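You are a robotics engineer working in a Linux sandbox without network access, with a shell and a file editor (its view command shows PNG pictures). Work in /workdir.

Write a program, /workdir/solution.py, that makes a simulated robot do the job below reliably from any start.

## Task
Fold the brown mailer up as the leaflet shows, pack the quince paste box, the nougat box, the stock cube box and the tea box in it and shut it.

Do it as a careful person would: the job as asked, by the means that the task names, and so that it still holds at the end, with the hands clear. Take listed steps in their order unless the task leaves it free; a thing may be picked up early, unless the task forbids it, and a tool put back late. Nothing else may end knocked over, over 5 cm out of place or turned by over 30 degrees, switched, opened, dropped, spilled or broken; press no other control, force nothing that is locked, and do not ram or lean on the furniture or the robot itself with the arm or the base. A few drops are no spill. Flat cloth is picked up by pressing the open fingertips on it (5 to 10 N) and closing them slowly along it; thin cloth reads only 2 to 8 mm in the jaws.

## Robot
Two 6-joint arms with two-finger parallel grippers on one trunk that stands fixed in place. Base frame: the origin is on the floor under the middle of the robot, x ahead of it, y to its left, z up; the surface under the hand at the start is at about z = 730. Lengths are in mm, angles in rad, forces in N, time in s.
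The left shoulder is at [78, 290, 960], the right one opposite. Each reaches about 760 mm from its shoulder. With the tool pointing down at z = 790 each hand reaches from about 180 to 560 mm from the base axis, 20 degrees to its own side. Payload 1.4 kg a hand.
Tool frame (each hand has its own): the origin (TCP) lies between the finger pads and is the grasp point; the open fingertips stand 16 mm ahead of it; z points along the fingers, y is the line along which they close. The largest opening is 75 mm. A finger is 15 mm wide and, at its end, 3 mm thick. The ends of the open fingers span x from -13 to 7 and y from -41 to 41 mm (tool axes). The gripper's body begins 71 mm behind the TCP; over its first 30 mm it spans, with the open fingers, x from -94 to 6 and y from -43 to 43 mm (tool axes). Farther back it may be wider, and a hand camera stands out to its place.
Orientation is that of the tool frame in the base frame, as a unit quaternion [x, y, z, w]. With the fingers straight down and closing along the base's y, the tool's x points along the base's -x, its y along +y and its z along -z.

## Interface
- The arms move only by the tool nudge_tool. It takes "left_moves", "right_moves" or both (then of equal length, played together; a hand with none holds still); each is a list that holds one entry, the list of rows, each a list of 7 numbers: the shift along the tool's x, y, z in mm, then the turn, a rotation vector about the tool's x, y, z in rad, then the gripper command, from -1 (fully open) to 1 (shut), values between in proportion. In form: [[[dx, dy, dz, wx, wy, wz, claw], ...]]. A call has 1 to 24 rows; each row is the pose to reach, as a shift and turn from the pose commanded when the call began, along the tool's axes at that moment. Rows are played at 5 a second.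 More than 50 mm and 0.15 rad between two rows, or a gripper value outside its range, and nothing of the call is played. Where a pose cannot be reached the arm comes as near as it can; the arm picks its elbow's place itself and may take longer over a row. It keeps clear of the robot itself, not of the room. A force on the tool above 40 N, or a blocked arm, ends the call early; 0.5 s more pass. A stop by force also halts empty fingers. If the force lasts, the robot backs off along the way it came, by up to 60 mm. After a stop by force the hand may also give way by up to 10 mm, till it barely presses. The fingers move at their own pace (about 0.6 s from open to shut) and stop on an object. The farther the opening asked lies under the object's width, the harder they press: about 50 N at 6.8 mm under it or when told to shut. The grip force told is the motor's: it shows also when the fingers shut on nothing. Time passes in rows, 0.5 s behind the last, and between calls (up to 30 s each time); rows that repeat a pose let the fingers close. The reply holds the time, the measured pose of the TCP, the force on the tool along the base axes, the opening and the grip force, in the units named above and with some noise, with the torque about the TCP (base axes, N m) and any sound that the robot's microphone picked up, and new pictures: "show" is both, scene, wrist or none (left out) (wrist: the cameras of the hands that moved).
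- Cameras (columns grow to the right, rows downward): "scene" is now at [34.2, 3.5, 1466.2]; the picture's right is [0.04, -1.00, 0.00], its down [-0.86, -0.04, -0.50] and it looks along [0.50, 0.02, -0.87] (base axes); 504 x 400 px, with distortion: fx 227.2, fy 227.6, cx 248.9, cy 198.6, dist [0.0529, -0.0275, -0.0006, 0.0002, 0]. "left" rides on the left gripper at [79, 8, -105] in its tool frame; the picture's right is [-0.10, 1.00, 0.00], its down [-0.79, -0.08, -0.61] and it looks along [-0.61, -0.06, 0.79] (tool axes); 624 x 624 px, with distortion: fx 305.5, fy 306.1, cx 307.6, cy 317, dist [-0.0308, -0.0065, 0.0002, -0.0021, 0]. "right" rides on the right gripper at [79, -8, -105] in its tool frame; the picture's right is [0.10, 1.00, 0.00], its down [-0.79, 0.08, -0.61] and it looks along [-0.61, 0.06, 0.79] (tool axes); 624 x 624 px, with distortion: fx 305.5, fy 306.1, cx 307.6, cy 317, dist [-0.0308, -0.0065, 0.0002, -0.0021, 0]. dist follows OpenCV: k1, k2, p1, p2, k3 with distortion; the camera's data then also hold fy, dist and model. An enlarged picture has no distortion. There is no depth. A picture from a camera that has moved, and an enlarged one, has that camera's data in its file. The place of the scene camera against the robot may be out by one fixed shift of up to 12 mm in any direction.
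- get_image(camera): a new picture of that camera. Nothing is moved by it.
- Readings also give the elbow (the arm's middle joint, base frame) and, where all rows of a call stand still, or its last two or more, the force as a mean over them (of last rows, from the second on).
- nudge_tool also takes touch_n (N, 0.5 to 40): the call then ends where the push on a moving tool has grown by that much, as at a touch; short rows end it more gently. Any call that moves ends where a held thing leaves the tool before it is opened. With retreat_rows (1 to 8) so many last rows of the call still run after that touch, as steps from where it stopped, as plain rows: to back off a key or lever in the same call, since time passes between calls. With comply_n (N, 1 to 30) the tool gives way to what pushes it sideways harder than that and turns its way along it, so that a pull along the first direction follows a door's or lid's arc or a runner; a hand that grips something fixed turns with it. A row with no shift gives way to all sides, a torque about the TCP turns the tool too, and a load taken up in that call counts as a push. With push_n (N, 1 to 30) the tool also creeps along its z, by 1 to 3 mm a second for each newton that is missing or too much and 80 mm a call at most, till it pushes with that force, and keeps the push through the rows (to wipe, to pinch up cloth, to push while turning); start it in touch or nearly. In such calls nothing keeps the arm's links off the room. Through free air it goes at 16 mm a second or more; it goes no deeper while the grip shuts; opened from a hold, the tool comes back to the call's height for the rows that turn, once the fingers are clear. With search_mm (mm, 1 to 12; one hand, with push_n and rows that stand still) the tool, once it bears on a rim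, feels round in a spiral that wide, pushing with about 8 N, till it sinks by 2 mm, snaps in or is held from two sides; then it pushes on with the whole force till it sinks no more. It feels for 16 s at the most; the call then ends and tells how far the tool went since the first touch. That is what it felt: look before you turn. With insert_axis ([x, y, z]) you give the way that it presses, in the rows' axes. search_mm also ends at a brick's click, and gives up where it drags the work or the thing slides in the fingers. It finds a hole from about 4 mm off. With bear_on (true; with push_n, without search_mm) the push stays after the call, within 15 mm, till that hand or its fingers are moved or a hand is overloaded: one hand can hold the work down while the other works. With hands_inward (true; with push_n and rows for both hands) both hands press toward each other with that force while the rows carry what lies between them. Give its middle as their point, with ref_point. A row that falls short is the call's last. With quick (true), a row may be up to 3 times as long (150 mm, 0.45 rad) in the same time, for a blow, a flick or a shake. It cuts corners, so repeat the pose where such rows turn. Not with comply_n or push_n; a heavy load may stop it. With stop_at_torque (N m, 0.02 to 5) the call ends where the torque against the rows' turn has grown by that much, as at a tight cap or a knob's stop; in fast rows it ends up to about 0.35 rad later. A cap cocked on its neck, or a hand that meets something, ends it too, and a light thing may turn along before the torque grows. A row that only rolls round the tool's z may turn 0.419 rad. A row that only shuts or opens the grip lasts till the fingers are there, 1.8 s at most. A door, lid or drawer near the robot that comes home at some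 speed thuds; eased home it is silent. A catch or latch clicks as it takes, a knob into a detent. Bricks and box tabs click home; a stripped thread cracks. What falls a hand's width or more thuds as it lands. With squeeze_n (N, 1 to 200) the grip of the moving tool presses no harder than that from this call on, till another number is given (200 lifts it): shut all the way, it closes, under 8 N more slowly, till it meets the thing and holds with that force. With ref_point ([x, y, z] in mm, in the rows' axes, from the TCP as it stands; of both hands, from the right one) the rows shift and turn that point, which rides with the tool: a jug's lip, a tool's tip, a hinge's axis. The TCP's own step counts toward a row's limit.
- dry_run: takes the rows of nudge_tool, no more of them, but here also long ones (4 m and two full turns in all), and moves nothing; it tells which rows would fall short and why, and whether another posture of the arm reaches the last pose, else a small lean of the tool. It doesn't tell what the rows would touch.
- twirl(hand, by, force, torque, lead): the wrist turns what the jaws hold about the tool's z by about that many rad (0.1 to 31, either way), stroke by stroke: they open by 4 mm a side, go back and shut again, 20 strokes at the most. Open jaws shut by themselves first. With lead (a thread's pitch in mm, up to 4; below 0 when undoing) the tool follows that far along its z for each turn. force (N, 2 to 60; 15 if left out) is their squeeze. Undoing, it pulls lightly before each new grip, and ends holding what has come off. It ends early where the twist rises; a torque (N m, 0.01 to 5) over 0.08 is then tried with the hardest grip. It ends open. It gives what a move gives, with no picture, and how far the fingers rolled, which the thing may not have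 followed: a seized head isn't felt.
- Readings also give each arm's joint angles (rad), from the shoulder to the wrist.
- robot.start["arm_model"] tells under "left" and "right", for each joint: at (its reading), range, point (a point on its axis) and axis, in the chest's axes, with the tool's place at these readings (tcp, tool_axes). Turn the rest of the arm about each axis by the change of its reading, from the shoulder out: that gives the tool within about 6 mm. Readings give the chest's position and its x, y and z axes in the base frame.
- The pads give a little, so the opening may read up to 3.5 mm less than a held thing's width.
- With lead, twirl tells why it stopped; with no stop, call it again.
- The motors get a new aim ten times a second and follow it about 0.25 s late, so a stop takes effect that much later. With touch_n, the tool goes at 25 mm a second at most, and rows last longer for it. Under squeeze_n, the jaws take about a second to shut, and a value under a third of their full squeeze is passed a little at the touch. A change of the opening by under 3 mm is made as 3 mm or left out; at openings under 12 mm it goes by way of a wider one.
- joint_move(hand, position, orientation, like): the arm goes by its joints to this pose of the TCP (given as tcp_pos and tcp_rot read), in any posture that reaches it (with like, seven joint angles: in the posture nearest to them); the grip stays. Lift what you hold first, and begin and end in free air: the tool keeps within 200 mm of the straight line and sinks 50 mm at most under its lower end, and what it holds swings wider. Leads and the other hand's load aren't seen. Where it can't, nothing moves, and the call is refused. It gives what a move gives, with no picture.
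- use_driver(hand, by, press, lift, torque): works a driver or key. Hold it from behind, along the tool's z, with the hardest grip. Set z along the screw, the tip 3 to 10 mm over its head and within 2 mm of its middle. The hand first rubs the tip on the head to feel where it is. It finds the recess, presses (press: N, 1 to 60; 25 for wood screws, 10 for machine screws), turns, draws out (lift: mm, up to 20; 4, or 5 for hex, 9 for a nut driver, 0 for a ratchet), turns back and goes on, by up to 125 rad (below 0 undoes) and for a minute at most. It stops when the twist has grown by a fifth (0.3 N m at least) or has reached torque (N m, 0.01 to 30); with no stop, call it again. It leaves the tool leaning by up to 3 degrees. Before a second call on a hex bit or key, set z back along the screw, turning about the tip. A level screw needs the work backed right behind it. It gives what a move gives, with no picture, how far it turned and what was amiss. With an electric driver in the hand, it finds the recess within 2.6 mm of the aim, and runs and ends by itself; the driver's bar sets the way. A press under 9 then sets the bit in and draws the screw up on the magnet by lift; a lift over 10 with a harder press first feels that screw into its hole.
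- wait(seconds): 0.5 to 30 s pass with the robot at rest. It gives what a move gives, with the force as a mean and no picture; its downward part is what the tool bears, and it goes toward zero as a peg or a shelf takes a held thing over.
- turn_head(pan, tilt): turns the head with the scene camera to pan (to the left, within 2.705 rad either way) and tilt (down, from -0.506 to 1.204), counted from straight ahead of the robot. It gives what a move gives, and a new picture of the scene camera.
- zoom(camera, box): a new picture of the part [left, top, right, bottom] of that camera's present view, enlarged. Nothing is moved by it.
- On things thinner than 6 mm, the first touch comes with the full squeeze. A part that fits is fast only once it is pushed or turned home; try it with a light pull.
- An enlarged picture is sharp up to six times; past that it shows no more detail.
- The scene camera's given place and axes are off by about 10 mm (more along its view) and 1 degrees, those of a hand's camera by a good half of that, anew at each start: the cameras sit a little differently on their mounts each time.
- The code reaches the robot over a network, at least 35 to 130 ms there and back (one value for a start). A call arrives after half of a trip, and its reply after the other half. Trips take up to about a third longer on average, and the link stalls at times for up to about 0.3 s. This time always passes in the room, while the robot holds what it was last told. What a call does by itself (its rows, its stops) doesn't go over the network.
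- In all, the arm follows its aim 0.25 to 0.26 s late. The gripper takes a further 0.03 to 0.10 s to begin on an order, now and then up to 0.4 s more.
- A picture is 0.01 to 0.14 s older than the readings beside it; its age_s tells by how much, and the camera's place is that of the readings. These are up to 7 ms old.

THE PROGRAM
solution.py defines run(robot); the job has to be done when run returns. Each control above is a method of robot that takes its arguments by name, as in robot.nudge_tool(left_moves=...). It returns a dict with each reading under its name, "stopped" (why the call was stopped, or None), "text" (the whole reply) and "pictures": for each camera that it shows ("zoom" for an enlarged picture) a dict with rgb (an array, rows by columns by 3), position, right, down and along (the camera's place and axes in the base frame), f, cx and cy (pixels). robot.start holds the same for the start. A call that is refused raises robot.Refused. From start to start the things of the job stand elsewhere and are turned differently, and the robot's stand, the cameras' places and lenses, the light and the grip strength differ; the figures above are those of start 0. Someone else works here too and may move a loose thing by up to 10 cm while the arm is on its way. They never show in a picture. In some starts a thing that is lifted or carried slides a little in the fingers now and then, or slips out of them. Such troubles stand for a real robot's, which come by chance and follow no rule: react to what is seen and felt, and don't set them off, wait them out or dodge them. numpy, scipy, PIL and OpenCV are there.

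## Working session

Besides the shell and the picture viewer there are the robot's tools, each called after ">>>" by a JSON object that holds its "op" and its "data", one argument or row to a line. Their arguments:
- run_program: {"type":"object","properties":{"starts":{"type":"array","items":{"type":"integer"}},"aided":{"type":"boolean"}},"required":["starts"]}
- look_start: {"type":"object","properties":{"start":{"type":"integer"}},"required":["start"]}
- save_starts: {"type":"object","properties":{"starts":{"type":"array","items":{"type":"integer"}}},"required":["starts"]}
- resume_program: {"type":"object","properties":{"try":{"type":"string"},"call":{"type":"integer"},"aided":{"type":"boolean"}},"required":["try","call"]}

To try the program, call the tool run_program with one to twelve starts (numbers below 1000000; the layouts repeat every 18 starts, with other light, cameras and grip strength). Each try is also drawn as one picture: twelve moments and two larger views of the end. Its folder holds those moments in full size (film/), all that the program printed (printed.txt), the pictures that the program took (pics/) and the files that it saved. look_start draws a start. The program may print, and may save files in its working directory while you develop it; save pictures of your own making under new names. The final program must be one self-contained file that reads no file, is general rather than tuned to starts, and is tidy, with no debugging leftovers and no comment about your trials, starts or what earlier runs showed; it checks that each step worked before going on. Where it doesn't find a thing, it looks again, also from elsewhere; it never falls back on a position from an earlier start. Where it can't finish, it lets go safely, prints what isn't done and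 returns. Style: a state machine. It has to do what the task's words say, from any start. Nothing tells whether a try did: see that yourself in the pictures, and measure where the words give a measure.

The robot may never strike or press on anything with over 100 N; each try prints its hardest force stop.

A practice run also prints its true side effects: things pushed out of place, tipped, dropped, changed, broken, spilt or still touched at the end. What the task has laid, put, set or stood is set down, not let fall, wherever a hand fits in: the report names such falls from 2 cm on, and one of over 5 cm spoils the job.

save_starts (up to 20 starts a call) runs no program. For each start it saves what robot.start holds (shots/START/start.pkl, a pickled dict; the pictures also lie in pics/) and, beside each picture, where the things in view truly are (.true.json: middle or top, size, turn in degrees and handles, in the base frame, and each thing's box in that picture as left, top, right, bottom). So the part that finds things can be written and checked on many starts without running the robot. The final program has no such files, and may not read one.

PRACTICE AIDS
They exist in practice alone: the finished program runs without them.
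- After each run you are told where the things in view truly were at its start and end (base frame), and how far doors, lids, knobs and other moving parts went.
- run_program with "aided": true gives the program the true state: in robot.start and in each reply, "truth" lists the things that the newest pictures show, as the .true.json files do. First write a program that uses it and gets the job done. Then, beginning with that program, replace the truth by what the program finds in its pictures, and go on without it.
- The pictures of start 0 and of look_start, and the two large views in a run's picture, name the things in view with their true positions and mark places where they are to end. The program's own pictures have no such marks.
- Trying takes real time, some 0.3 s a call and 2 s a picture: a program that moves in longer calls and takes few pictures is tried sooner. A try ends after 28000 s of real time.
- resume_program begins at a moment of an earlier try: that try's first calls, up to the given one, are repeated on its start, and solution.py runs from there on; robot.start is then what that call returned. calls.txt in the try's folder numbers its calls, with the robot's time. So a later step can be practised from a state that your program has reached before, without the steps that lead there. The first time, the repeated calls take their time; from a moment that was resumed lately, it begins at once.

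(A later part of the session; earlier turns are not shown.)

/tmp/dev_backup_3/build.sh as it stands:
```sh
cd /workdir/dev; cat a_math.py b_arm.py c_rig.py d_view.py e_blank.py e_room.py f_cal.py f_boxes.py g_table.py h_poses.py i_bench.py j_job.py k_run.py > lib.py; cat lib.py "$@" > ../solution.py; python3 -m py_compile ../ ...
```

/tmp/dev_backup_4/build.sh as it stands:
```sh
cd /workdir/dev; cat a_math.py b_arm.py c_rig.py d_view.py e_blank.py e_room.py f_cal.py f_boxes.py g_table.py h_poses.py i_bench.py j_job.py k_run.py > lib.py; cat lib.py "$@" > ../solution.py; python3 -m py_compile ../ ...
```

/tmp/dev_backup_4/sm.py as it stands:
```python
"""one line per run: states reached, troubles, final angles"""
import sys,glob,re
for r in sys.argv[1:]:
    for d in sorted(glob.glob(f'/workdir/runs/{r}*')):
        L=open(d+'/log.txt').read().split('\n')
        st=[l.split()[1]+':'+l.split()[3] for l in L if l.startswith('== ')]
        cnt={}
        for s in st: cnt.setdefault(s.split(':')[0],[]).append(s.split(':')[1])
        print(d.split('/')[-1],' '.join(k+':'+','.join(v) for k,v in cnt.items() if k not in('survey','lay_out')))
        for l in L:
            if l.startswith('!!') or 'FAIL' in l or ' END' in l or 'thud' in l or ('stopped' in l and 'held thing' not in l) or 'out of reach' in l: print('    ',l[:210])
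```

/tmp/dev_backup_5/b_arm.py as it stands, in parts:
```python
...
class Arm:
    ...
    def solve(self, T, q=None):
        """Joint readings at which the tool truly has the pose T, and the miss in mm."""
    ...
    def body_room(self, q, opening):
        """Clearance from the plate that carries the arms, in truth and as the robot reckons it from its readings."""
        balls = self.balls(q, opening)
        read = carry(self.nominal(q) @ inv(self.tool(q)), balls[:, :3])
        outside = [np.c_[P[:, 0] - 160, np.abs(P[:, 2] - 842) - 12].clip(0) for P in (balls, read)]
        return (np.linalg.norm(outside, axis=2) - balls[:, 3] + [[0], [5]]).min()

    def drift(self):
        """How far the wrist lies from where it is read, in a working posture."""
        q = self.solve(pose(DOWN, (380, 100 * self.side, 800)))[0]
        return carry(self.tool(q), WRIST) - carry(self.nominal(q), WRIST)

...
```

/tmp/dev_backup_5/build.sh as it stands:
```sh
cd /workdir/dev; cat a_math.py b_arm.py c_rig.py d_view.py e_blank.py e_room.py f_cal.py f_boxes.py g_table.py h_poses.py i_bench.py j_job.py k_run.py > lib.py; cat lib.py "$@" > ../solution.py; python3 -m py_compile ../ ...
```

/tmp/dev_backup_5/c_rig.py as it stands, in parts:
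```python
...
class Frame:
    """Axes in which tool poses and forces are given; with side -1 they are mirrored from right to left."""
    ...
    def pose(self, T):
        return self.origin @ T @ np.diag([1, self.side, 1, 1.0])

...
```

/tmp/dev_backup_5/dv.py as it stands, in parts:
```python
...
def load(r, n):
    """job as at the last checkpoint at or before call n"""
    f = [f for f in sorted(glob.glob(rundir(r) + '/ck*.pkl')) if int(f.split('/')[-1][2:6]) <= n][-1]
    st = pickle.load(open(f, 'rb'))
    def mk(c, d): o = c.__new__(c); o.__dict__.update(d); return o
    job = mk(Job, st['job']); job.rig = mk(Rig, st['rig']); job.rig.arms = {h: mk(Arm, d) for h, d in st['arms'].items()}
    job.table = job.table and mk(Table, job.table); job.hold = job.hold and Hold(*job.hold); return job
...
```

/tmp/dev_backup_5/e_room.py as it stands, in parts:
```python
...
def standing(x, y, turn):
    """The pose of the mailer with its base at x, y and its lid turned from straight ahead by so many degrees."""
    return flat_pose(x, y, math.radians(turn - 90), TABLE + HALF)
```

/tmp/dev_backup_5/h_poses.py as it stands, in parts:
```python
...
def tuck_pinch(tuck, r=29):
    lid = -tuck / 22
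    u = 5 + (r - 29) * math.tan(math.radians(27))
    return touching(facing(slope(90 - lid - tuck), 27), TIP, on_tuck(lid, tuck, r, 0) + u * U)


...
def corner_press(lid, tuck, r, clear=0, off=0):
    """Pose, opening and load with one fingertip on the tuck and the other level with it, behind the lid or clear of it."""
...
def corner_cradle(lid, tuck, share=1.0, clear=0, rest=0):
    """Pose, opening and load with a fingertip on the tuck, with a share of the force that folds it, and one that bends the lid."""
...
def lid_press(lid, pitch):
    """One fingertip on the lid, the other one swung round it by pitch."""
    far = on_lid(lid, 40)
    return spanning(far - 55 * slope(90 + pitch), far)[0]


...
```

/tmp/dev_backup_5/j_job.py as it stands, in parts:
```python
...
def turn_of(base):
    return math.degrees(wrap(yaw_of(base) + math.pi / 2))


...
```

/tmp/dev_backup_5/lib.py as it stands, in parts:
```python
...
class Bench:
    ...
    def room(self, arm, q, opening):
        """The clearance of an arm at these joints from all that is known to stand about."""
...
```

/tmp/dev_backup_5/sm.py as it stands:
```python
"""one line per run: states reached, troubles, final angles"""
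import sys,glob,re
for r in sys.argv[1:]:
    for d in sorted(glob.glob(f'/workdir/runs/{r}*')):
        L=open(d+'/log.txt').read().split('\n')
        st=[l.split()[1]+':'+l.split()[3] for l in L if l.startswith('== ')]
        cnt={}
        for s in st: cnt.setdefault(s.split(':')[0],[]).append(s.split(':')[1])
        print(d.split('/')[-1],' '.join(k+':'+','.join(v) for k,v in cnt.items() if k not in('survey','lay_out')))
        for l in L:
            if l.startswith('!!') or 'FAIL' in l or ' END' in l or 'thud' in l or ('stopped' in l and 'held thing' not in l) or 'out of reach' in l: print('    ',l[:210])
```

```bash
cd /workdir/dev; cat h_poses.py g_table.py f_boxes.py
```

```text
# ---------------------------------------------------------------- tool poses on the mailer
# All are in the mailer's axes u, v, w and for work from its right side; angles are in degrees.

U = np.array([1.0, 0.0, 0.0])
TIP = (0, 0, 16)
SLACK = (0, 0, 0)


def touching(R, point, place):
    """The tool pose with orientation R that puts this point of the tool at the place."""
    return pose(R, np.array(place, float) - R @ np.array(point, float))


def tilted(azimuth, tilt, roll=0.0):
    """The tool pointing down, tilted toward the azimuth and then rolled about its own z."""
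    return rot(np.array([sind(azimuth), -cosd(azimuth), 0]) * math.radians(tilt)) @ DOWN @ rot([0, 0, math.radians(roll)])


def facing(d, lean):
    """The tool pointing against the direction d, its tail and its camera leaning to the right."""
    return axes(-d * cosd(lean) - U * sind(lean), x=U)


def from_side(pitch, yaw):
    """The tool coming from the right, pitched down, its tail swung toward the front by yaw, its camera in front."""
    return axes(np.array([-cosd(pitch), 0, -sind(pitch)]), x=np.array([0, -1.0, 0])) @ rot([0, -math.radians(yaw), 0])


def slope(angle):
    """The direction that rises toward the front by this angle."""
    return np.array([0, -cosd(angle), sind(angle)])


def swung(angle, r, off):
    """A point r along a flap that is folded by the angle and off behind it: how far out and how far in it lies."""
    return r * cosd(angle) + off * sind(angle), r * sind(angle) - off * cosd(angle)


def slot_key(v, lean, flip, du=0.0, w=-0.4):
    """One fingertip in a slot of the base."""
    R = axes(np.array([lean * sind(9), 0, -cosd(9)]), x=np.array([0, -flip, 0.0]))
    return touching(R, (0, -np.sign(R[2, 1]) * 8.4, 16), (91.7 + du, v, w))


def back_pin(w):
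    """The shut fingertips over the flat back wall."""
    return touching(facing(slope(138), 0), TIP, (25, 75, w))


def front_edge(v, w):
    """One fingertip against the edge of the flat front wall."""
    R = facing(slope(80), 0)
    return touching(R, (0, -np.sign(R[2, 1]) * 25, 16), (35, v, w))


def front_grip(angle, u, r=24, tilt=0):
    """The front wall pinched r from its crease; the angles of the wall and the base count from the table."""
    return touching(facing(slope(angle), 27), TIP, np.array([u, 56.5, 0]) + 113 * slope(tilt) + r * slope(angle))


def front_load(angle, force, moment=0, r=24):
    """The load at the pinch that brings this force and this folding moment to the front crease."""
    return np.r_[force, np.cross(-r * slope(angle), force) - moment * U]


def base_load(tilt, inward, lifting):
    """The force along the tilted base, toward the back crease, and across it."""
    return lifting * slope(tilt + 90) - inward * slope(tilt)


def prop_pose(angle, off=-6.5):
    """The shut fingertips on the inside of the back ear, to bend it backward: low down, or the wall would give instead."""
    out, inward = swung(angle, 44, off)
    R = from_side(37, np.interp(-angle, (60, 140), (0, -25)))
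    return touching(R, (0, 0, 14), (95 + out, 60 - inward, np.interp(-angle, (0, 14, 50, 100), (7, 5, 5, 12))))


def ear_pose(end, wall, angle, off=6.5):
    """The shut fingertips on the outside of an ear of the back wall (end 1) or the front wall (end -1)."""
    out, inward = swung(angle, np.interp(angle, (-30, 20), (44, 38)), off)
    if end > 0:
        R = from_side(np.interp(angle, (-60, 0), (40, 44)), np.interp(angle, (0, 150), (2, 35)))
    else:
        R = from_side(np.interp(angle, (0, 90), (50, 70)), np.interp(angle, (0, 150), (10, 25)))
    return touching(R, (0, 0, 14), (95 + out, end * (56.5 + 24 * cosd(wall) - inward * sind(wall)), 24 * sind(wall) + inward * cosd(wall)))


def ear_push(end, wall, angle):
    return np.array([-sind(angle), -end * cosd(angle) * sind(wall), cosd(angle) * cosd(wall)])


def inner_finger(R, opening):
    """The tip of that finger which is nearer to the middle of the mailer, or the upper one."""
    return 0, -np.sign(R[0, 1]) * (opening / 2 + 1.5), 15


def side_pose(outer, inner, opening=0):
    """One fingertip behind the inner wall; the angles of the outer and the inner wall count from flat."""
    out, up = swung(inner, np.interp(outer, (20, 70), (30, 16)), 3.5)
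    u = 98.2 + 57.2 * cosd(outer) + 6.8 * cosd((outer + inner) / 2) + out
    w = 57.2 * sind(outer) + 6.8 * sind((outer + inner) / 2) + up
    R = from_side(np.clip(inner - 40, 35, 90), np.interp(inner, (0, 120), (10, 27)))
    return touching(R, inner_finger(R, opening), (u, -12, w))


def side_push(inner):
    return np.array([-sind(inner), 0, cosd(inner)])


def side_lever(outer, lean, off=0):
    """The lower one of the open fingertips behind the outer wall, the other one leaning clear of its top."""
    R = from_side(outer - lean, 27)
    out, up = swung(outer, 46, 3 + off)
    return touching(R, np.multiply(inner_finger(R, 38), (1, -1, 1)), (98.2 + out, -12, up))


def side_fork(opening, w, tilt=0):
    """The fingers astride the side wall, the outer one against its top; tilted, the inner one leads at its foot."""
    return touching(from_side(90 + tilt, 27 - 0.7 * tilt), TIP, (100.5 - opening / 2 + (57 - w) * sind(tilt), -12, w))


def side_top(u, w):
    """The shut fingertips over the double wall."""
    return touching(from_side(90, 27), TIP, (u, 0, w))


def wing_pinch(angle, r=24):
    """A wing of the upright lid between the fingertips."""
    R = rot([0, 0, -math.radians(angle)]) @ axes(np.array([-cosd(35), 0, -sind(35)]), x=-UP)
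    return touching(R, TIP, (87.1 + r * cosd(angle), 56.5 - r * sind(angle), 113 + 0.4 * (r - 24)))


def wing_pose(angle, opening=50, off=3.5, give=0.0, r=36):
    """The front fingertip behind a wing of the upright lid, the other one behind the lid."""
    R = rot([0, 0, -math.radians(3)]) @ axes(np.array([-cosd(25), 0, -sind(25)]), x=-UP)
    out, inward = swung(angle, r, off)
    return touching(R, (0, -np.sign(R[1, 1]) * (opening / 2 + 1.5), 15), (87.1 + out, 56.5 - give - inward, 115))


def wing_push(angle):
    return np.array([-sind(angle), -cosd(angle), 0])


def on_lid(lid, back, off=HALF):
    """A point of the lid, so far back from the tuck's crease and off its middle plane; at angle 0 it is upright."""
    return np.array([0, 56.5, 57.3]) + (109.5 - back) * slope(90 - lid) + off * slope(180 - lid)


def on_tuck(lid, tuck, r, off=HALF):
    """A point of the tuck, r from its crease and off its middle plane."""
    return on_lid(lid, 0, 0) + r * slope(90 - lid - tuck) + off * slope(180 - lid - tuck)


def tuck_pinch(tuck, r=29):
    lid = -tuck / 22
    u = 5 + (r - 29) * math.tan(math.radians(27))
    return touching(facing(slope(90 - lid - tuck), 27), TIP, on_tuck(lid, tuck, r, 0) + u * U)


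def tuck_load(tuck, moment, down, backward=0.0):
    return np.r_[0, backward, -down, np.cross(-29 * slope(90 - tuck), -down * UP) + moment * U]


def spanning(near, far):
    """The pose that puts the fingertips on these two points, and its opening."""
    y = unit(far - near)
    return touching(facing(np.array([0, -y[2], y[1]]), 33), (4, 0, 16), (near + far) / 2), np.linalg.norm(far - near)


def springing(angle, peak):
    """The share of its full moment with which a crease pushes back at this angle, once it was folded to the peak."""
    return np.clip((angle - 0.57 * peak + 6) / (0.43 * peak + 6), 0, 1)


def corner_load(lid, tuck, near, far, on_near, on_far):
    """The load of two fingertips that press on the tuck and on the lid with these forces."""
    near_push, far_push = -on_near * slope(180 - lid - tuck), -on_far * slope(180 - lid)
    return np.r_[near_push + far_push, np.cross((near - far) / 2, near_push - far_push)]


def corner_press(lid, tuck, r, clear=0, off=0):
    """Pose, opening and load with one fingertip on the tuck and the other level with it, behind the lid or clear of it."""
    near, back = on_tuck(lid, tuck, r, HALF + off), min(66, -r * cosd(lid + tuck) / cosd(lid))
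    far = on_lid(lid, back)
    far += (0, (far[2] - near[2]) * math.tan(math.radians(lid)) + clear, near[2] - far[2])
    on_near = 220 / r * springing(tuck, 86)
    on_far = 0 if clear else max(0, min(240, 17 * lid) - on_near * (r + 109.5 * cosd(tuck))) / (109.5 - back)
    load = corner_load(lid, tuck, near, far, on_near, on_far)
    if clear:
        far[1] = max(far[1], near[1] + 46)
    return *spanning(near, far), load


def corner_cradle(lid, tuck, share=1.0, clear=0, rest=0):
    """Pose, opening and load with a fingertip on the tuck, with a share of the force that folds it, and one that bends the lid."""
    moment = 230 * np.clip((lid - rest) / max(13.5, 0.7 * rest), 0, 1)
    back = min(40, -34 * cosd(lid + tuck) / cosd(lid))
    near, far, on_near = on_tuck(lid, tuck, 34), on_lid(lid, back, HALF + clear), 210 / 34 * share
    on_far = max(0, moment - on_near * (34 + 109.5 * cosd(tuck))) / (109.5 - back)
    return *spanning(near, far), corner_load(lid, tuck, near, far, on_near, on_far)


def back_stop(v, w):
    """The shut fingertips behind the upright back wall."""
    return touching(facing(slope(103), 48), TIP, (6, v, w))


def lid_press(lid, pitch):
    """One fingertip on the lid, the other one swung round it by pitch."""
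    far = on_lid(lid, 40)
    return spanning(far - 55 * slope(90 + pitch), far)[0]


LID_VIEW = touching(facing(UP, 42), TIP, (140, -10, 165))


def box_grasp(name, tilt, depth=14):
    """In the box's axes: the fingers across the box, the tail and the camera leaning toward -x by tilt."""
    R = rot([0, -math.radians(tilt), 0]) @ DOWN
    return touching(R, TIP, (4 * sind(tilt), 0, BOXES[name][2] / 2 - depth + 6 * abs(sind(tilt))))


# ---------------------------------------------------------------- the table

HIDDEN = 215.0                                      # the robot's own plate hides the table up to here


class Table:
    """The table's near and side edges as far as they show, and the foot of the leaflet that stands on it."""

    def __init__(self, view):
        x, y = np.arange(100, 900, 4.0), np.arange(-800, 800, 4.0)
        light = cv2.GaussianBlur(np.log(view.grey + 10), (0, 0), 0.5)
        coloured = np.max([view.likeness(name) for name in BOXES], 0)
        best = (-1,)
        for yaw in np.radians(np.arange(-15, 15.1, 0.5)):
            plan = view.from_above(light, x, y, TABLE, yaw)
            outward, sideways = np.gradient(plan)
            across = (outward < -0.022)[:, np.abs(y) < 480].mean(1)         # the floor is brighter than the table
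            along = (np.abs(sideways) > 0.022)[(x > 420) & (x < 800)].mean(0)
            score = across[x < 380].max() + along[y > 440].max() + along[y < -440].max()
            best = max(best, (score, yaw, across, along, plan), key=lambda found: found[0])
        _, yaw, across, along, plan = best
        self.turn = rot([0, 0, yaw])[:2, :2]
        self.near = x[(x < 380) & (across > 0.45)].max(initial=HIDDEN)
        self.left = y[(y > 440) & (along > 0.45)].min(initial=y[-1])
        self.right = y[(y < -440) & (along > 0.45)].max(initial=y[0])
        level = np.median(plan[(x > 400) & (x < 620)][:, np.abs(y) < 480][:, ::2])
        card, other = (view.from_above(mask, x, y, TABLE, yaw) for mask in (view.likeness("card"), coloured))
        things = cv2.dilate((other > 0.5).astype("u1"), np.ones((9, 9))) | (card > 0.6)
        bright = (plan > level + 0.22) & (things == 0) & (x > 450)[:, None] & (y < self.left - 40) & (y > self.right + 40)
        bright = cv2.morphologyEx(bright.astype("u1"), cv2.MORPH_OPEN, np.ones((1, 7))) > 0
        self.foot = np.c_[x[bright.argmax(0)], y][bright.any(0)] @ self.turn.T

    def within(self, points):
        """How far the points all lie inside the table's edges."""
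        x, y = (np.reshape(points, (-1, np.shape(points)[-1]))[:, :2] @ self.turn).T
        return min(x.min() - self.near, self.left - y.max(), y.min() - self.right)

    def before_leaflet(self, points, radius=0.0):
        """How far the points, or balls about them, all keep in front of the leaflet, which leans back."""
        points = np.reshape(points, (-1, np.shape(points)[-1]))
        lean = 0.3 * (points[:, 2] - TABLE).clip(0, 250)
        to = self.foot - (points[:, :2] - lean[:, None] * (1, 0))[:, None]
        behind = np.where(np.abs(to[..., 1]) < 4, to[..., 0], np.abs(to[..., 1]))
        return (np.where(to[..., 0] > 0, np.linalg.norm(to, axis=2), behind).min(1, initial=500) - radius).min()


# ---------------------------------------------------------------- the small boxes

BOXES = {"quince paste box": (80, 52, 19), "tea box": (72, 54, 19), "nougat box": (110, 36, 18), "stock cube box": (74, 50, 18)}


def spot_box(view, name):
    """Roughly where a box of that colour lies, or None."""
    x, y = np.arange(100, 900, 4.0), np.arange(-700, 700, 4.0)
    share = cv2.blur(view.from_above(view.likeness(name), x, y, TABLE + 12), (9, 9))
    _, best, _, (j, i) = cv2.minMaxLoc(share)
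    return np.array([x[i], y[j], TABLE]) if best > 0.3 else None


def fit_box(view, name, near):
    """The pose of the middle of the box that lies flat on the level of this point, close to it, or None."""
    length, width, height = BOXES[name]
    x, y, top = near[0] + np.arange(-110, 110.0), near[1] + np.arange(-110, 110.0), near[2] + height
    mask = (view.from_above(view.likeness(name), x, y, top) > 0.5).astype("u1")
    mask = cv2.morphologyEx(cv2.morphologyEx(mask, cv2.MORPH_OPEN, np.ones((3, 3))), cv2.MORPH_CLOSE, np.ones((11, 11)))
    outlines = cv2.findContours(mask, cv2.RETR_EXTERNAL, cv2.CHAIN_APPROX_SIMPLE)[0]
    if not outlines:
        return None
    hull = np.concatenate([c for c in outlines if cv2.contourArea(c) > 0.2 * max(map(cv2.contourArea, outlines))] or outlines)
    hull = cv2.convexHull(hull)[:, 0, ::-1] + np.array([x[0], y[0]])
    eye, ways = view.camera[:3, 3], np.array([(cosd(a), sind(a)) for a in range(0, 360, 6)]).T
    shrink = (eye[2] - top) / (eye[2] - near[2])                 # the box's foot shows this much nearer to the camera
    rim = np.array([(1, 1), (1, -1), (-1, -1), (-1, 1)]) * (length / 2 - 2, width / 2 - 2)

    def misses(x):
        """By how much the box at x reaches farther than the patch of colour, in each direction."""
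        lid = rim @ rot([0, 0, x[2]])[:2, :2].T + x[:2]
        return (np.r_[lid, eye[:2] + (lid - eye[:2]) * shrink] @ ways).max(0) + x[3] - (hull @ ways).max(0)

    fits = [least_squares(misses, [*(hull.min(0) + hull.max(0)) / 2, yaw, 1.5], loss="cauchy", x_scale=(1, 1, 0.03, 1), max_nfev=30,
                          bounds=([-np.inf] * 3 + [-1.5], [np.inf] * 3 + [4])) for yaw in np.radians(np.arange(0, 180, 30))]
    best = min(fits, key=lambda fit: fit.cost)
    if np.percentile(np.abs(best.fun), 70) > 2:
        return None
    return flat_pose(*best.x[:3], near[2] + height / 2)


def box_balls(name, box):
    """Balls that stand for a box."""
    length, width, height = BOXES[name]
    points = [(x, y, 0) for x in np.linspace(9 - length / 2, length / 2 - 9, 5) for y in np.linspace(9 - width / 2, width / 2 - 9, 3)]
    return np.c_[carry(box, points), np.full(len(points), height / 2 + 2)]


def box_shown(view, name, box):
    """The share of the box's top that has its colour in the picture, if it has this pose."""
    length, width, height = BOXES[name]
    top = [(x, y, height / 2) for x in np.linspace(-0.4, 0.4, 12) * length for y in np.linspace(-0.4, 0.4, 8) * width]
    mask = cv2.morphologyEx(view.likeness(name), cv2.MORPH_CLOSE, np.ones((11, 11)))
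    return sample(mask, view.project(carry(box, top))).mean()


def like(box, other):
    """Of the two poses of a box that look the same, the one nearer to the other."""
    return box if box[:3, 0] @ other[:3, 0] > 0 else box @ flat_pose(0, 0, math.pi, 0)
```

```bash
cd /workdir/dev; cat dv.py; cat z_dev.py; ls ../runs | tail -8; python3 sm.py 149 | tail -60
```

```text
"""offline helpers"""
from lib import *
import pickle, glob, json, os
from PIL import Image
np.set_printoptions(precision=2, suppress=True, linewidth=190)
def rundir(r): return glob.glob(f'/workdir/runs/{r}*')[0]
def load(r, n):
    """job as at the last checkpoint at or before call n"""
    f = [f for f in sorted(glob.glob(rundir(r) + '/ck*.pkl')) if int(f.split('/')[-1][2:6]) <= n][-1]
    st = pickle.load(open(f, 'rb'))
    def mk(c, d): o = c.__new__(c); o.__dict__.update(d); return o
    job = mk(Job, st['job']); job.rig = mk(Rig, st['rig']); job.rig.arms = {h: mk(Arm, d) for h, d in st['arms'].items()}
    job.table = job.table and mk(Table, job.table); job.hold = job.hold and Hold(*job.hold); return job
def show(ims, cols=3, w=480):
    S = [cv2.resize(np.asarray(i) if np.ndim(i) == 3 else np.dstack([(255 * np.asarray(i, float).clip(0, 1)).astype('u1')] * 3), (w, int(w * .8)), interpolation=cv2.INTER_AREA) for i in ims]; cols = min(cols, len(S)); S += [S[0] * 0] * (-len(S) % cols)
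    Image.fromarray(np.vstack([np.hstack(S[i:i + cols]) for i in range(0, len(S), cols)])).save('/tmp/m.png')
def pic(r, name):
    f = rundir(r) + '/pics/' + name; j = json.load(open(f + '.json')); j['rgb'] = np.array(Image.open(f + '.png').convert('RGB')); return j
def view(r, n):
    d = pickle.load(open(rundir(r) + f'/v{n:04d}.pkl', 'rb')); return View(dict(d['lens'], rgb=cv2.imdecode(d['png'], 1)), d['camera'], d['balls'])


# ================================================================ development harness
import pickle, time, os, traceback
from PIL import Image
np.set_printoptions(precision=1, suppress=True, linewidth=190)
SHORT = {'front wall':'front','back wall':'back','lid':'lid','tuck flap':'tuck'}
for _h in SIDE:
    SHORT.update({_h+' outer wall':_h+' outer',_h+' wall top':_h+' top',_h+' inner wall':_h+' inner',_h+' lid wing':_h+' wing',_h+' front ear':_h+' front ear',_h+' back ear':_h+' back ear'})
def abbr(n): return n.replace('left ','L').replace('right ','R').replace('front ear','fe').replace('back ear','be')
LOG = open('log.txt', 'w')
def note(*a): print(*a, file=LOG, flush=True)
class Counted:
    def __init__(s, robot, n=0):
        s.r = robot; s.n = n; s.start = robot.start; s.Refused = robot.Refused; s.last = robot.start; s.time = 0; s.pics = []
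    def __getattr__(s, name):
        f = getattr(s.r, name)
        def g(**k):
            s.n += 1
            r = f(**k); s.time = r.get('time', s.time)
            if r.get('truth') and r.get('pictures'): s.last = r
            ex = [l for l in r['text'].split('\n') if not l.startswith(('left_','right_','time','chest','head','left joints','right joints','stops so far')) and l.strip() and name!='dry_run']
            if ex and name not in ('zoom','get_image'): note('   <%d>'%s.n, ' | '.join(ex)[:300])
            return r
        return g
def truth(reply):
    th = {t['name']: t for t in reply.get('truth', [])}
    return th, {SHORT[n[13:]]: t['now'] for n, t in th.items() if 'now' in t and n[13:] in SHORT}
def say(rig, tag=''):
    th, ang = truth(rig.robot.last); m = th.get('brown mailer', {})
    note(f'[{rig.robot.n}] {tag}', m.get('centre'), m.get('yaw'), m.get('tilt'), ' '.join(f'{abbr(n)}={a:.{DIG[0]}f}' for n, a in sorted(ang.items()) if abs(a) > 1.2))
def sketch(view, im, base=None, ang={}, col=(0,255,255)):
    for n, T in panel_poses(base, ang).items():
        P = np.array(PANELS[n][3], float); P = np.c_[P, np.zeros(len(P))]
        cv2.polylines(im, [np.round(view.project(carry(T, P)) * 8).astype('i4')], True, col, 1, cv2.LINE_AA, 3)
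def keep(rig, im, tag):
    im = (255 * (im / 255.) ** .75).astype('u1'); im = cv2.resize(im, (int(400*im.shape[1]/im.shape[0]),400), interpolation=cv2.INTER_AREA)
    cv2.putText(im, f'{rig.robot.n} {tag}', (4, 16), 0, .55, (255, 255, 0), 2); Image.fromarray(im).save(f'k{rig.robot.n:04d}_{tag.split()[0]}.jpg', quality=90)
def checkpoint(job, state):
    r = job.rig.robot; job.rig.robot = None; rep = job.rig.reply
    job.rig.reply = {k: v for k, v in rep.items() if k != 'pictures'}
    st = dict(job=dict(job.__dict__, rig=None, table=job.table and job.table.__dict__, hold=job.hold and tuple(job.hold)), rig=dict(job.rig.__dict__, arms=None), arms={h: dict(a.__dict__) for h, a in job.rig.arms.items()}, n=r.n, state=state)
    pickle.dump(st, open(f'ck{r.n:04d}_{state}.pkl', 'wb')); job.rig.robot = r; job.rig.reply = rep
def restore(robot, path):
    st = pickle.load(open(path, 'rb'))
    def mk(c, d): o = c.__new__(c); o.__dict__.update(d); return o
    job = Job.__new__(Job); job.rig = mk(Rig, st['rig']); job.rig.arms = {h: mk(Arm, d) for h, d in st['arms'].items()}
    rig = job.rig; job.__dict__.update(st['job']); job.rig = rig
    job.table = job.table and mk(Table, job.table); job.hold = job.hold and Hold(*job.hold)
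    for k, v in dict(failures=Counter(), missed=Counter(), failed=None, taken_at=None, lid_rest=0, slides=0).items(): job.__dict__.setdefault(k, v)
    job.rig.robot = Counted(robot, st['n']); return job, st['state']
STATE = ['']; DIG = [0]
def wrap_method(cls, name, after):
    f = getattr(cls, name)
    def g(self, *a, **k):
        r = f(self, *a, **k); after(self, r, *a, **k); return r
    setattr(cls, name, g)
def after_look(rig, v, *a):
    rig.robot.view = v; pickle.dump(dict(lens=v.lens, png=cv2.imencode('.png', v.rgb)[1], camera=v.camera, balls=v.balls), open(f'v{rig.robot.n:04d}.pkl', 'wb'))
wrap_method(Rig, 'hand_view', after_look)
wrap_method(Rig, 'look', after_look)
def after_locate(job, d, *loose):
    v = job.rig.robot.view; im = v.rgb.copy(); sketch(v, im, job.base, job.angles); keep(job.rig, im, STATE[0] + ' locate')
    say(job.rig, f'  locate {job.base[:2, 3]} turn {turn_of(job.base):.1f} d={d:.1f} share={SHARE[0]:.2f} ' + ' '.join(f'{k}={job.angles[k]:.0f}' for k in loose) + ' | true')
wrap_method(Bench, 'locate', after_locate)
_agreement = agreement
def agreement(view, base, angles):
    r = _agreement(view, base, angles); note(f'      agree {r:.3f}', base[:2, 3], ' '.join(f'{abbr(n)}={a:.0f}' for n, a in angles.items() if 'ear' not in n and 'wing' not in n)); return r
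SHARE = [0]; _fit_mailer = fit_mailer
def fit_mailer(*a, **k):
    r = _fit_mailer(*a, **k); SHARE[0] = r[2]; return r
_fit_box = fit_box
def fit_box(view, name, near):
    r = _fit_box(view, name, near); t = truth(RIG[0].robot.last)[0].get(name, {})
    note(f'[{RIG[0].robot.n}]   fit_box', name, None if r is None else (r[:3, 3], round(math.degrees(yaw_of(r)), 1)), '| true', t.get('centre'), t.get('yaw'), t.get('tilt'))
    if 'dist' in view.lens or r is None:
        im = view.rgb.copy()
        if r is not None:
            L, W, H = BOXES[name]; cv2.polylines(im, [view.project(carry(r, [(a*L/2, b*W/2, H/2) for a, b in ((1,1),(1,-1),(-1,-1),(-1,1))])).round().astype('i4')], True, (0,255,255), 1)
        keep(RIG[0], im, STATE[0] + ' box')
    return r
_calibrate = calibrate
def calibrate(arm, views):
    r = _calibrate(arm, views); note('   calibrate', arm.hand, len(views), r); return r
def after_play(rig, reply, *tracks, **k):
    moving = {t.arm.hand: len(t.rows) for t in tracks if t.rows}
    B = JOB[0].base[:3, :3] if JOB[0].base is not None else np.eye(3)
    note(f'[{rig.robot.n}]  ', [f for f in traceback.extract_stack() if f.name not in ('g', 'after_play', 'fine')][-1].name, ' '.join(f"{h[0]}:{moving.get(h, 0)} w={rig.width(h):.1f}/{reply[h + '_finger_force']:.0f} lag={(rig.lag(h) @ B).round().astype(int)} F={(np.array(reply[h + '_contact_force']) @ B).round().astype(int)}" for h in SIDE if h in moving or rig.arms[h].force.any()))
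    if STATE[0] in WATCH:
        job = JOB[0]; v = rig.look(corners(job.base, job.angles), 40); keep(rig, v.rgb, STATE[0] + ' watch'); say(rig, '  watch')
wrap_method(Rig, 'play', after_play)
_play = Rig.play
def fine(rig, *tracks, **k):
    n = FINE.get(STATE[0]); tracks = [t for t in tracks if t.rows]
    if not n: return _play(rig, *tracks, **k)
    for i in range(0, max(len(t.rows) for t in tracks), n):
        parts = [Track(t.arm) for t in tracks]
        for p, t in zip(parts, tracks): p.rows = t.rows[i:i + n] or t.rows[-1:]
        r = _play(rig, *parts, **k)
    return r
Rig.play = fine; FINE = {}
RIG = [None]; JOB = [None]; RESUME = None; STOP = None; WATCH = ()
def enter(job, state):
    STATE[0] = state; checkpoint(job, state); note(f'== {state} call {job.rig.robot.n} t={job.rig.robot.time:.0f} cpu={time.process_time():.0f}')
    if state == STOP: raise KeyboardInterrupt
for _s in STATES:
    def _mk(_s=_s, f=getattr(Job, _s)):
        def g(self):
            enter(self, _s)
            try: return f(self)
            except Exception as e:
                where = ','.join(f'{fr.name}:{fr.lineno}' for fr in traceback.extract_tb(e.__traceback__)[1:] if fr.name != 'g')
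                note('!!', _s, repr(e), where); print('!!', self.rig.robot.n, _s, str(e)[:110], where[-60:])
                if self.base is not None:
                    v = self.rig.look(corners(self.base, self.angles), 80); keep(self.rig, v.rgb, _s + ' FAIL'); say(self.rig, 'FAIL')
                raise
        return g
    setattr(Job, _s, _mk())
def run(robot):
    if RESUME: job, state = restore(robot, RESUME)
    else: job, state = Job(Counted(robot)), 'survey'
    RIG[0], JOB[0] = job.rig, job
    try: work(job, state)
    except KeyboardInterrupt: pass
    v = job.rig.look(corners(job.base, job.angles), 60); keep(job.rig, v.rgb, 'end'); say(job.rig, 'END'); note('time', job.rig.robot.time)
147_start84
148_start91
149_start104
149_start80
149_start81
149_start82
149_start85
149_start88
149_start104 calibrate:6,17 clear:28,43,58,73,88 place:96,105 lift:106 walls:115 prop:124 ears:134,186 raise_side:148,200 roll_side:155,207 squeeze_side:156,208,229 lock_side:164,237 recover:218 catch_side:226 pack:260,275,290,305,329 wings:329,349,368 tuck:368 crease:373 shut:377
     !! squeeze_side Trouble('the left side wall has sprung back') squeeze_side:1864
     [218] FAIL [428.0, -1.0, 732.0] -86.0 1 back=88 front=89 Lfe=86 Rbe=90 Rfe=90 Rinner=87 Router=90 Rtop=92
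     [393] END [406.0, -4.0, 731.0] -93.0 0 Lfe=90 Linner=87 Louter=90 Ltop=92 Rbe=90 Rfe=90 Rinner=88 Router=90 Rtop=92 Rwing=89
149_start80 calibrate:6,17 clear:29,50,65,80,95,110 recover:43 place:118,126 lift:127 walls:136 prop:147 ears:159,212 raise_side:174,226 roll_side:181,233 squeeze_side:182,234 lock_side:190,243 pack:266,281,296,311,335 wings:335,355,374 tuck:374 crease:379 shut:383
     !! clear Trouble('a move was cut short: stopped in row 3 (left hand): the held thing left the tool; the commanded pose is now the measured one') clear:1615,put_aside:1601,pick:1427,fine:2318,play:391
     [43] FAIL [343.0, 15.0, 731.0] 160.0 0 
     [399] END [401.0, -1.0, 731.0] -92.0 0 Lfe=90 Linner=87 Louter=90 Ltop=92 Lwing=89 Rbe=90 Rfe=90 Rinner=87 Router=90 Rtop=93 Rwing=89
149_start81 calibrate:6,17 clear:30,45,60,75,86,101 place:109,118 lift:119 walls:128 prop:137 ears:147,198 raise_side:163,212 roll_side:170,219 squeeze_side:171,220 lock_side:179,229 pack:252,267,282,297,321 wings:321,341,360 tuck:360,374,388,402 recover:364,378,392 crease:407 shut:416
     !! tuck Trouble('the right hand cannot reach [434. -16. 902.]') tuck:2018,line:335
     [364] FAIL [418.0, -6.0, 731.0] -90.0 0 back=90 Ltop=92 Lwing=88 Rbe=90 Rinner=87 Router=90 Rtop=92 Rwing=89
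     !! tuck Trouble('the right hand cannot reach [434. -16. 902.]') tuck:2018,line:335
     [378] FAIL [418.0, -6.0, 731.0] -91.0 0 back=90 Ltop=92 Lwing=88 Rbe=90 Rinner=87 Router=90 Rtop=92 Rwing=89
     !! tuck Trouble('the right hand cannot reach [433. -16. 902.]') tuck:2018,line:335
     [392] FAIL [418.0, -6.0, 731.0] -91.0 0 back=90 Ltop=92 Lwing=88 Rbe=90 Rinner=87 Router=90 Rtop=92 Rwing=89
     [432] END [404.0, -4.0, 731.0] -92.0 0 Lfe=90 Linner=88 Louter=90 Ltop=91 Rbe=90 Rfe=90 Rinner=87 Router=90 Rtop=92 Rwing=89
149_start82 calibrate:6,16 clear:27,42,58,73,88 place:96,108,117 lift:118 walls:127 prop:136 ears:146,195 raise_side:160,209 roll_side:167,216 squeeze_side:168,217 lock_side:176,225 pack:248,263,278,293,317 wings:317,337,356 tuck:356 crease:361 shut:365
     [381] END [417.0, -1.0, 731.0] -91.0 0 Lfe=90 Louter=90 Ltop=92 Rfe=90 Rinner=86 Router=90 Rtop=93 Rwing=90
149_start85 calibrate:6,16 clear:28,43,58,73,88 place:96,104,111 lift:112 walls:121 prop:130 ears:140,193 raise_side:154,207 roll_side:161,214 squeeze_side:162,215 lock_side:171,224 pack:247,262,277,293,317 wings:317,337,356 tuck:356 crease:361 shut:365
     [381] END [404.0, -7.0, 731.0] -91.0 0 Lfe=90 Louter=90 Ltop=91 Rbe=90 Rfe=90 Rinner=87 Router=90 Rtop=92 Rwing=89
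149_start88 calibrate:6,16 clear:28,43,58,73,88 place:96,104 lift:105 walls:114 prop:123 ears:133,186 raise_side:148,200 roll_side:155,207 squeeze_side:156,208 lock_side:164,217 pack:240,255,270,286,310 wings:310,330,349 tuck:349 crease:354 shut:358
     [374] END [398.0, -1.0, 731.0] -93.0 0 Lfe=90 Linner=87 Louter=90 Ltop=92 Lwing=89 Rbe=90 Rfe=90 Rinner=87 Router=90 Rtop=92 Rwing=89
```

```bash
cd /workdir/dev; sh build.sh; cat > t.py <<'E'
from dv import *
job = load('149_start81', 360)
arm = job.rig.arms['right']
print(job.base[:3,3], turn_of(job.base), arm.errors)
print(np.degrees(arm.low), np.degrees(arm.high))
def path(job, base):
    F = Frame(base, 1)
    Ts = [tuck_pinch(0,75), tuck_pinch(0)] + [tuck_pinch(t) for t in range(8,89,8)] + [tuck_pinch(44,75)]
    return [F.pose(T) for T in Ts]
q = None
for T in path(job, job.base):
    q, miss = arm.solve(T, q)
    print(T[:3,3], np.degrees(q), miss)
E
python3 t.py
```

```text
[412.8   -3.58 731.4 ] -0.5056659327051946 [17.18  2.01 -4.58 -0.   -0.01 -0.   -0.02  0.02  0.08 -0.02  1.32 -1.97 -1.79 -0.    0.   -0.03 -0.89 -1.65 -5.29  0.    0.    0.  ]
[-148.  -88.    2.  -88.    2. -118.] [173. 118. 175.  88. 178. 118.]
[468.98 -39.78 987.46] [ 29.77  40.34  47.26  72.52  67.72 -54.81] 0.0059084192973672366
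[469.19 -16.34 941.46] [ 32.31  41.1   56.62  61.31  68.36 -52.14] 0.001618898784032689
[464.14 -16.3  941.07] [ 34.22  32.6   71.54  48.32  73.03 -51.62] 0.0003468445277307033
[459.19 -16.25 939.92] [ 36.3   25.86  83.81  36.54  78.   -51.59] 0.024762125451873063
[454.44 -16.21 938.02] [ 38.52  20.45  94.52  25.27  83.2  -52.1 ] 0.014311265564768222
[449.99 -16.17 935.42] [ 40.83  16.26 104.16  14.06  88.57 -53.18] 0.012458319427788156
[445.93 -16.14 932.15] [ 43.17  13.37 112.91   2.54  93.98 -54.92] 0.013733917598366329
[442.34 -16.1  928.27] [ 45.46  11.95 120.84  -9.65  99.31 -57.39] 0.01751947447398331
[439.3  -16.08 923.85] [ 47.6   12.3  127.88 -22.87 104.35 -60.67] 3.143418414674508e-05
[436.88 -16.06 918.97] [ 49.5   14.75 133.85 -37.43 108.89 -64.83] 4.691318763709067e-05
[435.13 -16.04 913.72] [ 51.05  19.62 138.45 -53.44 112.7  -69.88] 6.882894617840631e-05
[434.1  -16.03 908.18] [ 52.17  26.95 141.23 -70.56 115.52 -75.75] 8.031208934866073e-05
[433.81 -16.03 902.45] [ 52.79  36.24 141.79 -87.79 117.16 -82.24] 3.2584214165764527
[413.08 -39.29 964.46] [ 45.17   1.58 120.88   3.69  97.3  -55.49] 0.0006393830393918824
```

```bash
cd /workdir/dev; cat > t.py <<'E'
from dv import *
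def margins(job, base):
    arm = job.rig.arms['right']; F = Frame(base, 1)
    out = []
    groups = {'app': [tuck_pinch(0,75)], 'tuck': [tuck_pinch(t) for t in range(0,89,8)],
      'crease': [corner_press(*s)[0] for s in [(0,43,44,8,8),(1, 45, 44, 8), (6, 50, 44, 8), (11, 56, 44, 8), (14, 62, 44, 8), (16, 68, 44, 8), (17, 74, 43, 7), (17, 80, 42, 6), (17, 86, 41, 4), (16, 92, 40), (15, 98, 39), (14, 104, 38), (13, 110, 37), (12, 118, 36), (12, 126, 35)]],
      'shut': [corner_cradle(l,132)[0] for l in range(12,68,5)] + [corner_cradle(70,a,.4)[0] for a in (122,110,98)] + [lid_press(*a) for a in ((72, 68), (75, 82), (79, 95),(84,100),(90,100))]}
    s = ''
    for g, Ts in groups.items():
        q = None; Q = []; room = []
        for T in Ts:
            q, miss = arm.solve(F.pose(T), q); Q.append(q); room.append(arm.body_room(q, 40))
        Q = np.array(Q); m = np.minimum(Q - arm.low, arm.high - Q)
        s += f' {g}: lim {np.degrees(m.min()):.0f}(j{m.min(0).argmin()}) el {np.degrees(Q[:,2].min()):.0f} room {min(room):.0f}'
    return s
for d in sorted(glob.glob('/workdir/runs/1[34][289]_*')):
    ck = sorted(glob.glob(d + '/ck*_tuck.pkl'))
    if not ck: continue
    r = d.split('/')[-1]; job = load(r, int(ck[0].split('/')[-1][2:6]))
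    print(r, job.base[:2,3].round(), round(turn_of(job.base)), 'wx', job.work_x, 'drift', job.rig.arms['right'].drift().round(), margins(job, job.base))
job = load('149_start81', 360)
for x in (405, 413, 420, 428, 436):
    print(x, margins(job, standing(x, 0, 0)))
for y in (-20, 20):
    print('y', y, margins(job, standing(413, y, 0)))
for t in (-5, 5):
    print('turn', t, margins(job, standing(413, 0, t)))
E
python3 t.py
```

```text
138_start72 [414.  -3.] -1 wx 425 drift [-2. -5. -0.]  app: lim 8(j3) el 36 room 290 tuck: lim 5(j3) el 48 room 51 crease: lim 25(j3) el 53 room 234 shut: lim 44(j2) el 77 room 126
138_start73 [415.  -4.] 0 wx 425 drift [ 5. -1. -1.]  app: lim 11(j3) el 43 room 295 tuck: lim 4(j3) el 53 room 51 crease: lim 27(j3) el 57 room 234 shut: lim 41(j2) el 81 room 126
138_start74 [411.  -2.] 0 wx 425 drift [ 4. -2. -1.]  app: lim 8(j3) el 39 room 294 tuck: lim 6(j3) el 51 room 51 crease: lim 24(j3) el 55 room 231 shut: lim 42(j2) el 79 room 123
138_start76 [415.  -3.] -1 wx 425 drift [12.  7. -0.]  app: lim 15(j3) el 49 room 297 tuck: lim 2(j3) el 58 room 50 crease: lim 30(j3) el 62 room 232 shut: lim 40(j2) el 84 room 125
138_start78 [413.  -1.] 0 wx 425 drift [2. 2. 1.]  app: lim 8(j3) el 41 room 296 tuck: lim 6(j3) el 52 room 50 crease: lim 24(j3) el 56 room 232 shut: lim 43(j2) el 79 room 125
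138_start79 [415.  -2.] -1 wx 425 drift [-3. -4. -2.]  app: lim 8(j3) el 37 room 292 tuck: lim 4(j3) el 49 room 50 crease: lim 25(j3) el 53 room 234 shut: lim 44(j2) el 78 room 127
142_start75 [413.  -3.] 0 wx 425 drift [-5.  0.  1.]  app: lim 4(j3) el 34 room 289 tuck: lim 7(j3) el 47 room 49 crease: lim 21(j3) el 51 room 232 shut: lim 41(j3) el 77 room 125
142_start77 [414.  -3.] -1 wx 425 drift [-1. -1. -1.]  app: lim 8(j3) el 39 room 292 tuck: lim 4(j3) el 50 room 50 crease: lim 25(j3) el 54 room 233 shut: lim 43(j2) el 79 room 126
142_start83 [414.  -3.] -1 wx 425 drift [ 0. -3.  0.]  app: lim 8(j3) el 39 room 293 tuck: lim 5(j3) el 50 room 50 crease: lim 25(j3) el 54 room 233 shut: lim 43(j2) el 78 room 126
142_start84 [414.  -2.] -1 wx 425 drift [-1.  2.  0.]  app: lim 9(j3) el 40 room 293 tuck: lim 4(j3) el 51 room 50 crease: lim 25(j3) el 55 room 233 shut: lim 42(j2) el 79 room 126
142_start91 [413.  -4.] -1 wx 425 drift [ 3. -1. -1.]  app: lim 11(j3) el 43 room 296 tuck: lim 3(j3) el 54 room 48 crease: lim 26(j3) el 57 room 232 shut: lim 41(j2) el 81 room 124
149_start104 [412.  -2.] -1 wx 425 drift [-7. -5.  0.]  app: lim 4(j3) el 31 room 285 tuck: lim 8(j3) el 45 room 49 crease: lim 22(j3) el 50 room 232 shut: lim 42(j3) el 75 room 124
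149_start80 [412.  -1.] 0 wx 425 drift [ 3. -7. -1.]  app: lim 10(j3) el 41 room 293 tuck: lim 4(j3) el 52 room 49 crease: lim 26(j3) el 56 room 231 shut: lim 43(j2) el 80 room 124
149_start81 [413.  -4.] -1 wx 425 drift [ 7. -5. -3.]  app: lim 15(j3) el 47 room 292 tuck: lim 0(j3) el 57 room 47 crease: lim 31(j3) el 60 room 232 shut: lim 41(j2) el 83 room 125
149_start82 [414.  -3.] 0 wx 425 drift [ 3. -5. -2.]  app: lim 11(j3) el 41 room 292 tuck: lim 3(j3) el 52 room 51 crease: lim 27(j3) el 56 room 233 shut: lim 42(j2) el 80 room 126
149_start85 [412.  -2.] -1 wx 425 drift [ 6.  1. -1.]  app: lim 11(j3) el 41 room 287 tuck: lim 2(j3) el 53 room 50 crease: lim 28(j3) el 57 room 232 shut: lim 40(j2) el 81 room 124
149_start88 [416.  -2.] -1 wx 425 drift [3. 0. 1.]  app: lim 8(j3) el 40 room 295 tuck: lim 7(j3) el 51 room 52 crease: lim 25(j3) el 55 room 235 shut: lim 43(j2) el 79 room 128
405  app: lim 17(j3) el 50 room 292 tuck: lim -0(j3) el 59 room 44 crease: lim 32(j3) el 62 room 225 shut: lim 40(j2) el 84 room 117
413  app: lim 15(j3) el 45 room 290 tuck: lim 1(j3) el 55 room 47 crease: lim 30(j3) el 59 room 233 shut: lim 41(j2) el 82 room 125
420  app: lim 13(j3) el 41 room 288 tuck: lim 1(j3) el 52 room 51 crease: lim 29(j3) el 56 room 239 shut: lim 42(j2) el 79 room 132
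428  app: lim 10(j3) el 35 room 285 tuck: lim 2(j3) el 47 room 55 crease: lim 27(j3) el 52 room 247 shut: lim 44(j2) el 77 room 138
436  app: lim 6(j3) el 26 room 280 tuck: lim 3(j3) el 42 room 60 crease: lim 25(j3) el 47 room 254 shut: lim 45(j3) el 74 room 142
y -20  app: lim 16(j3) el 51 room 295 tuck: lim -2(j3) el 60 room 46 crease: lim 31(j3) el 63 room 232 shut: lim 38(j2) el 85 room 125
y 20  app: lim 13(j3) el 39 room 284 tuck: lim 3(j3) el 49 room 49 crease: lim 29(j3) el 54 room 233 shut: lim 45(j2) el 78 room 125
turn -5  app: lim 19(j3) el 52 room 293 tuck: lim 3(j3) el 60 room 47 crease: lim 35(j3) el 64 room 231 shut: lim 43(j2) el 85 room 127
turn 5  app: lim 9(j3) el 37 room 286 tuck: lim -1(j3) el 50 room 48 crease: lim 25(j3) el 53 room 234 shut: lim 40(j2) el 78 room 124
```

```bash
cd /workdir/dev; cat a_math.py | head -110; cat sub.py; cat res.sh ex.sh
```

```text
import functools
import itertools
import math
import re
from collections import Counter, namedtuple

import cv2
import numpy as np
from scipy.ndimage import map_coordinates
from scipy.optimize import least_squares
from scipy.spatial.transform import Rotation

TABLE = 730.0
UP = np.array([0.0, 0.0, 1.0])
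DOWN = np.diag([-1.0, 1.0, -1.0])
SIDE = {"left": 1, "right": -1}
OTHER = {"left": "right", "right": "left"}


# ---------------------------------------------------------------- geometry

def unit(v):
    v = np.asarray(v, float)
    return v / np.linalg.norm(v)


def rot(v):
    """Rotation matrix of a rotation vector."""
    return cv2.Rodrigues(np.array(v, float))[0]


def log(R):
    """Rotation vector of a rotation matrix."""
    w = np.array([R[2, 1] - R[1, 2], R[0, 2] - R[2, 0], R[1, 0] - R[0, 1]]) / 2
    s, c = math.sqrt(w @ w), (R[0, 0] + R[1, 1] + R[2, 2] - 1) / 2
    if c < -0.9:
        return Rotation.from_matrix(R).as_rotvec()
    return w if s < 1e-9 else w * (math.atan2(s, c) / s)


def pose(R=None, p=(0, 0, 0)):
    T = np.eye(4)
    if R is not None:
        T[:3, :3] = R
    T[:3, 3] = p
    return T


def inv(T):
    return pose(T[:3, :3].T, -T[:3, :3].T @ T[:3, 3])


def carry(T, P):
    return np.asarray(P, float) @ T[:3, :3].T + T[:3, 3]


def twist(x):
    return pose(rot(x[3:]), x[:3])


def hinge(point, axis, angle):
    R = rot(axis * angle)
    return pose(R, point - R @ point)


def shifted(T, d):
    return pose(T[:3, :3], T[:3, 3] + d)


def blend(A, B, t):
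    return pose(rot(log(B[:3, :3] @ A[:3, :3].T) * t) @ A[:3, :3], A[:3, 3] * (1 - t) + B[:3, 3] * t)


def gap(A, B):
    """Distance and angle between two poses."""
    return np.linalg.norm(A[:3, 3] - B[:3, 3]), np.linalg.norm(log(A[:3, :3].T @ B[:3, :3]))


def axes(z, x=None, y=None):
    """Orientation with this z axis and, as nearly as possible, this x or y axis."""
    z = unit(z)
    if x is None:
        x = np.cross(y, z)
    x = unit(x - z * np.dot(x, z))
    return np.c_[x, np.cross(z, x), z]


def flat_pose(x, y, yaw, z):
    return pose(rot([0, 0, yaw]), (x, y, z))


def yaw_of(T):
    return math.atan2(T[1, 0], T[0, 0])


def wrap(a):
    return (a + math.pi) % (2 * math.pi) - math.pi


def cosd(a):
    return math.cos(math.radians(a))


def sind(a):
    return math.sin(math.radians(a))

def sub(f,a,b,n=1):
    s=open(f).read(); assert a in s,(f,a); open(f,'w').write(s.replace(a,b) if n==0 else s.replace(a,b,n))
# res.sh RUN CALL 'python settings'
f=$(ls /workdir/runs/$1*/ck$(printf %04d $2)_*.pkl | tail -1)
echo "RESUME='$f'; $3" > /tmp/set.py; sh /workdir/dev/build.sh z_dev.py /tmp/set.py; echo $f
# ex.sh RUN CALL 'python settings' : resume with /tmp/x.py
f=$(ls /workdir/runs/$1/ck$(printf %04d $2)_*.pkl | tail -1)
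echo "RESUME='$f'; $3" > /tmp/set.py; sh /workdir/dev/build.sh z_dev.py /tmp/set.py /tmp/x.py; echo $f
```

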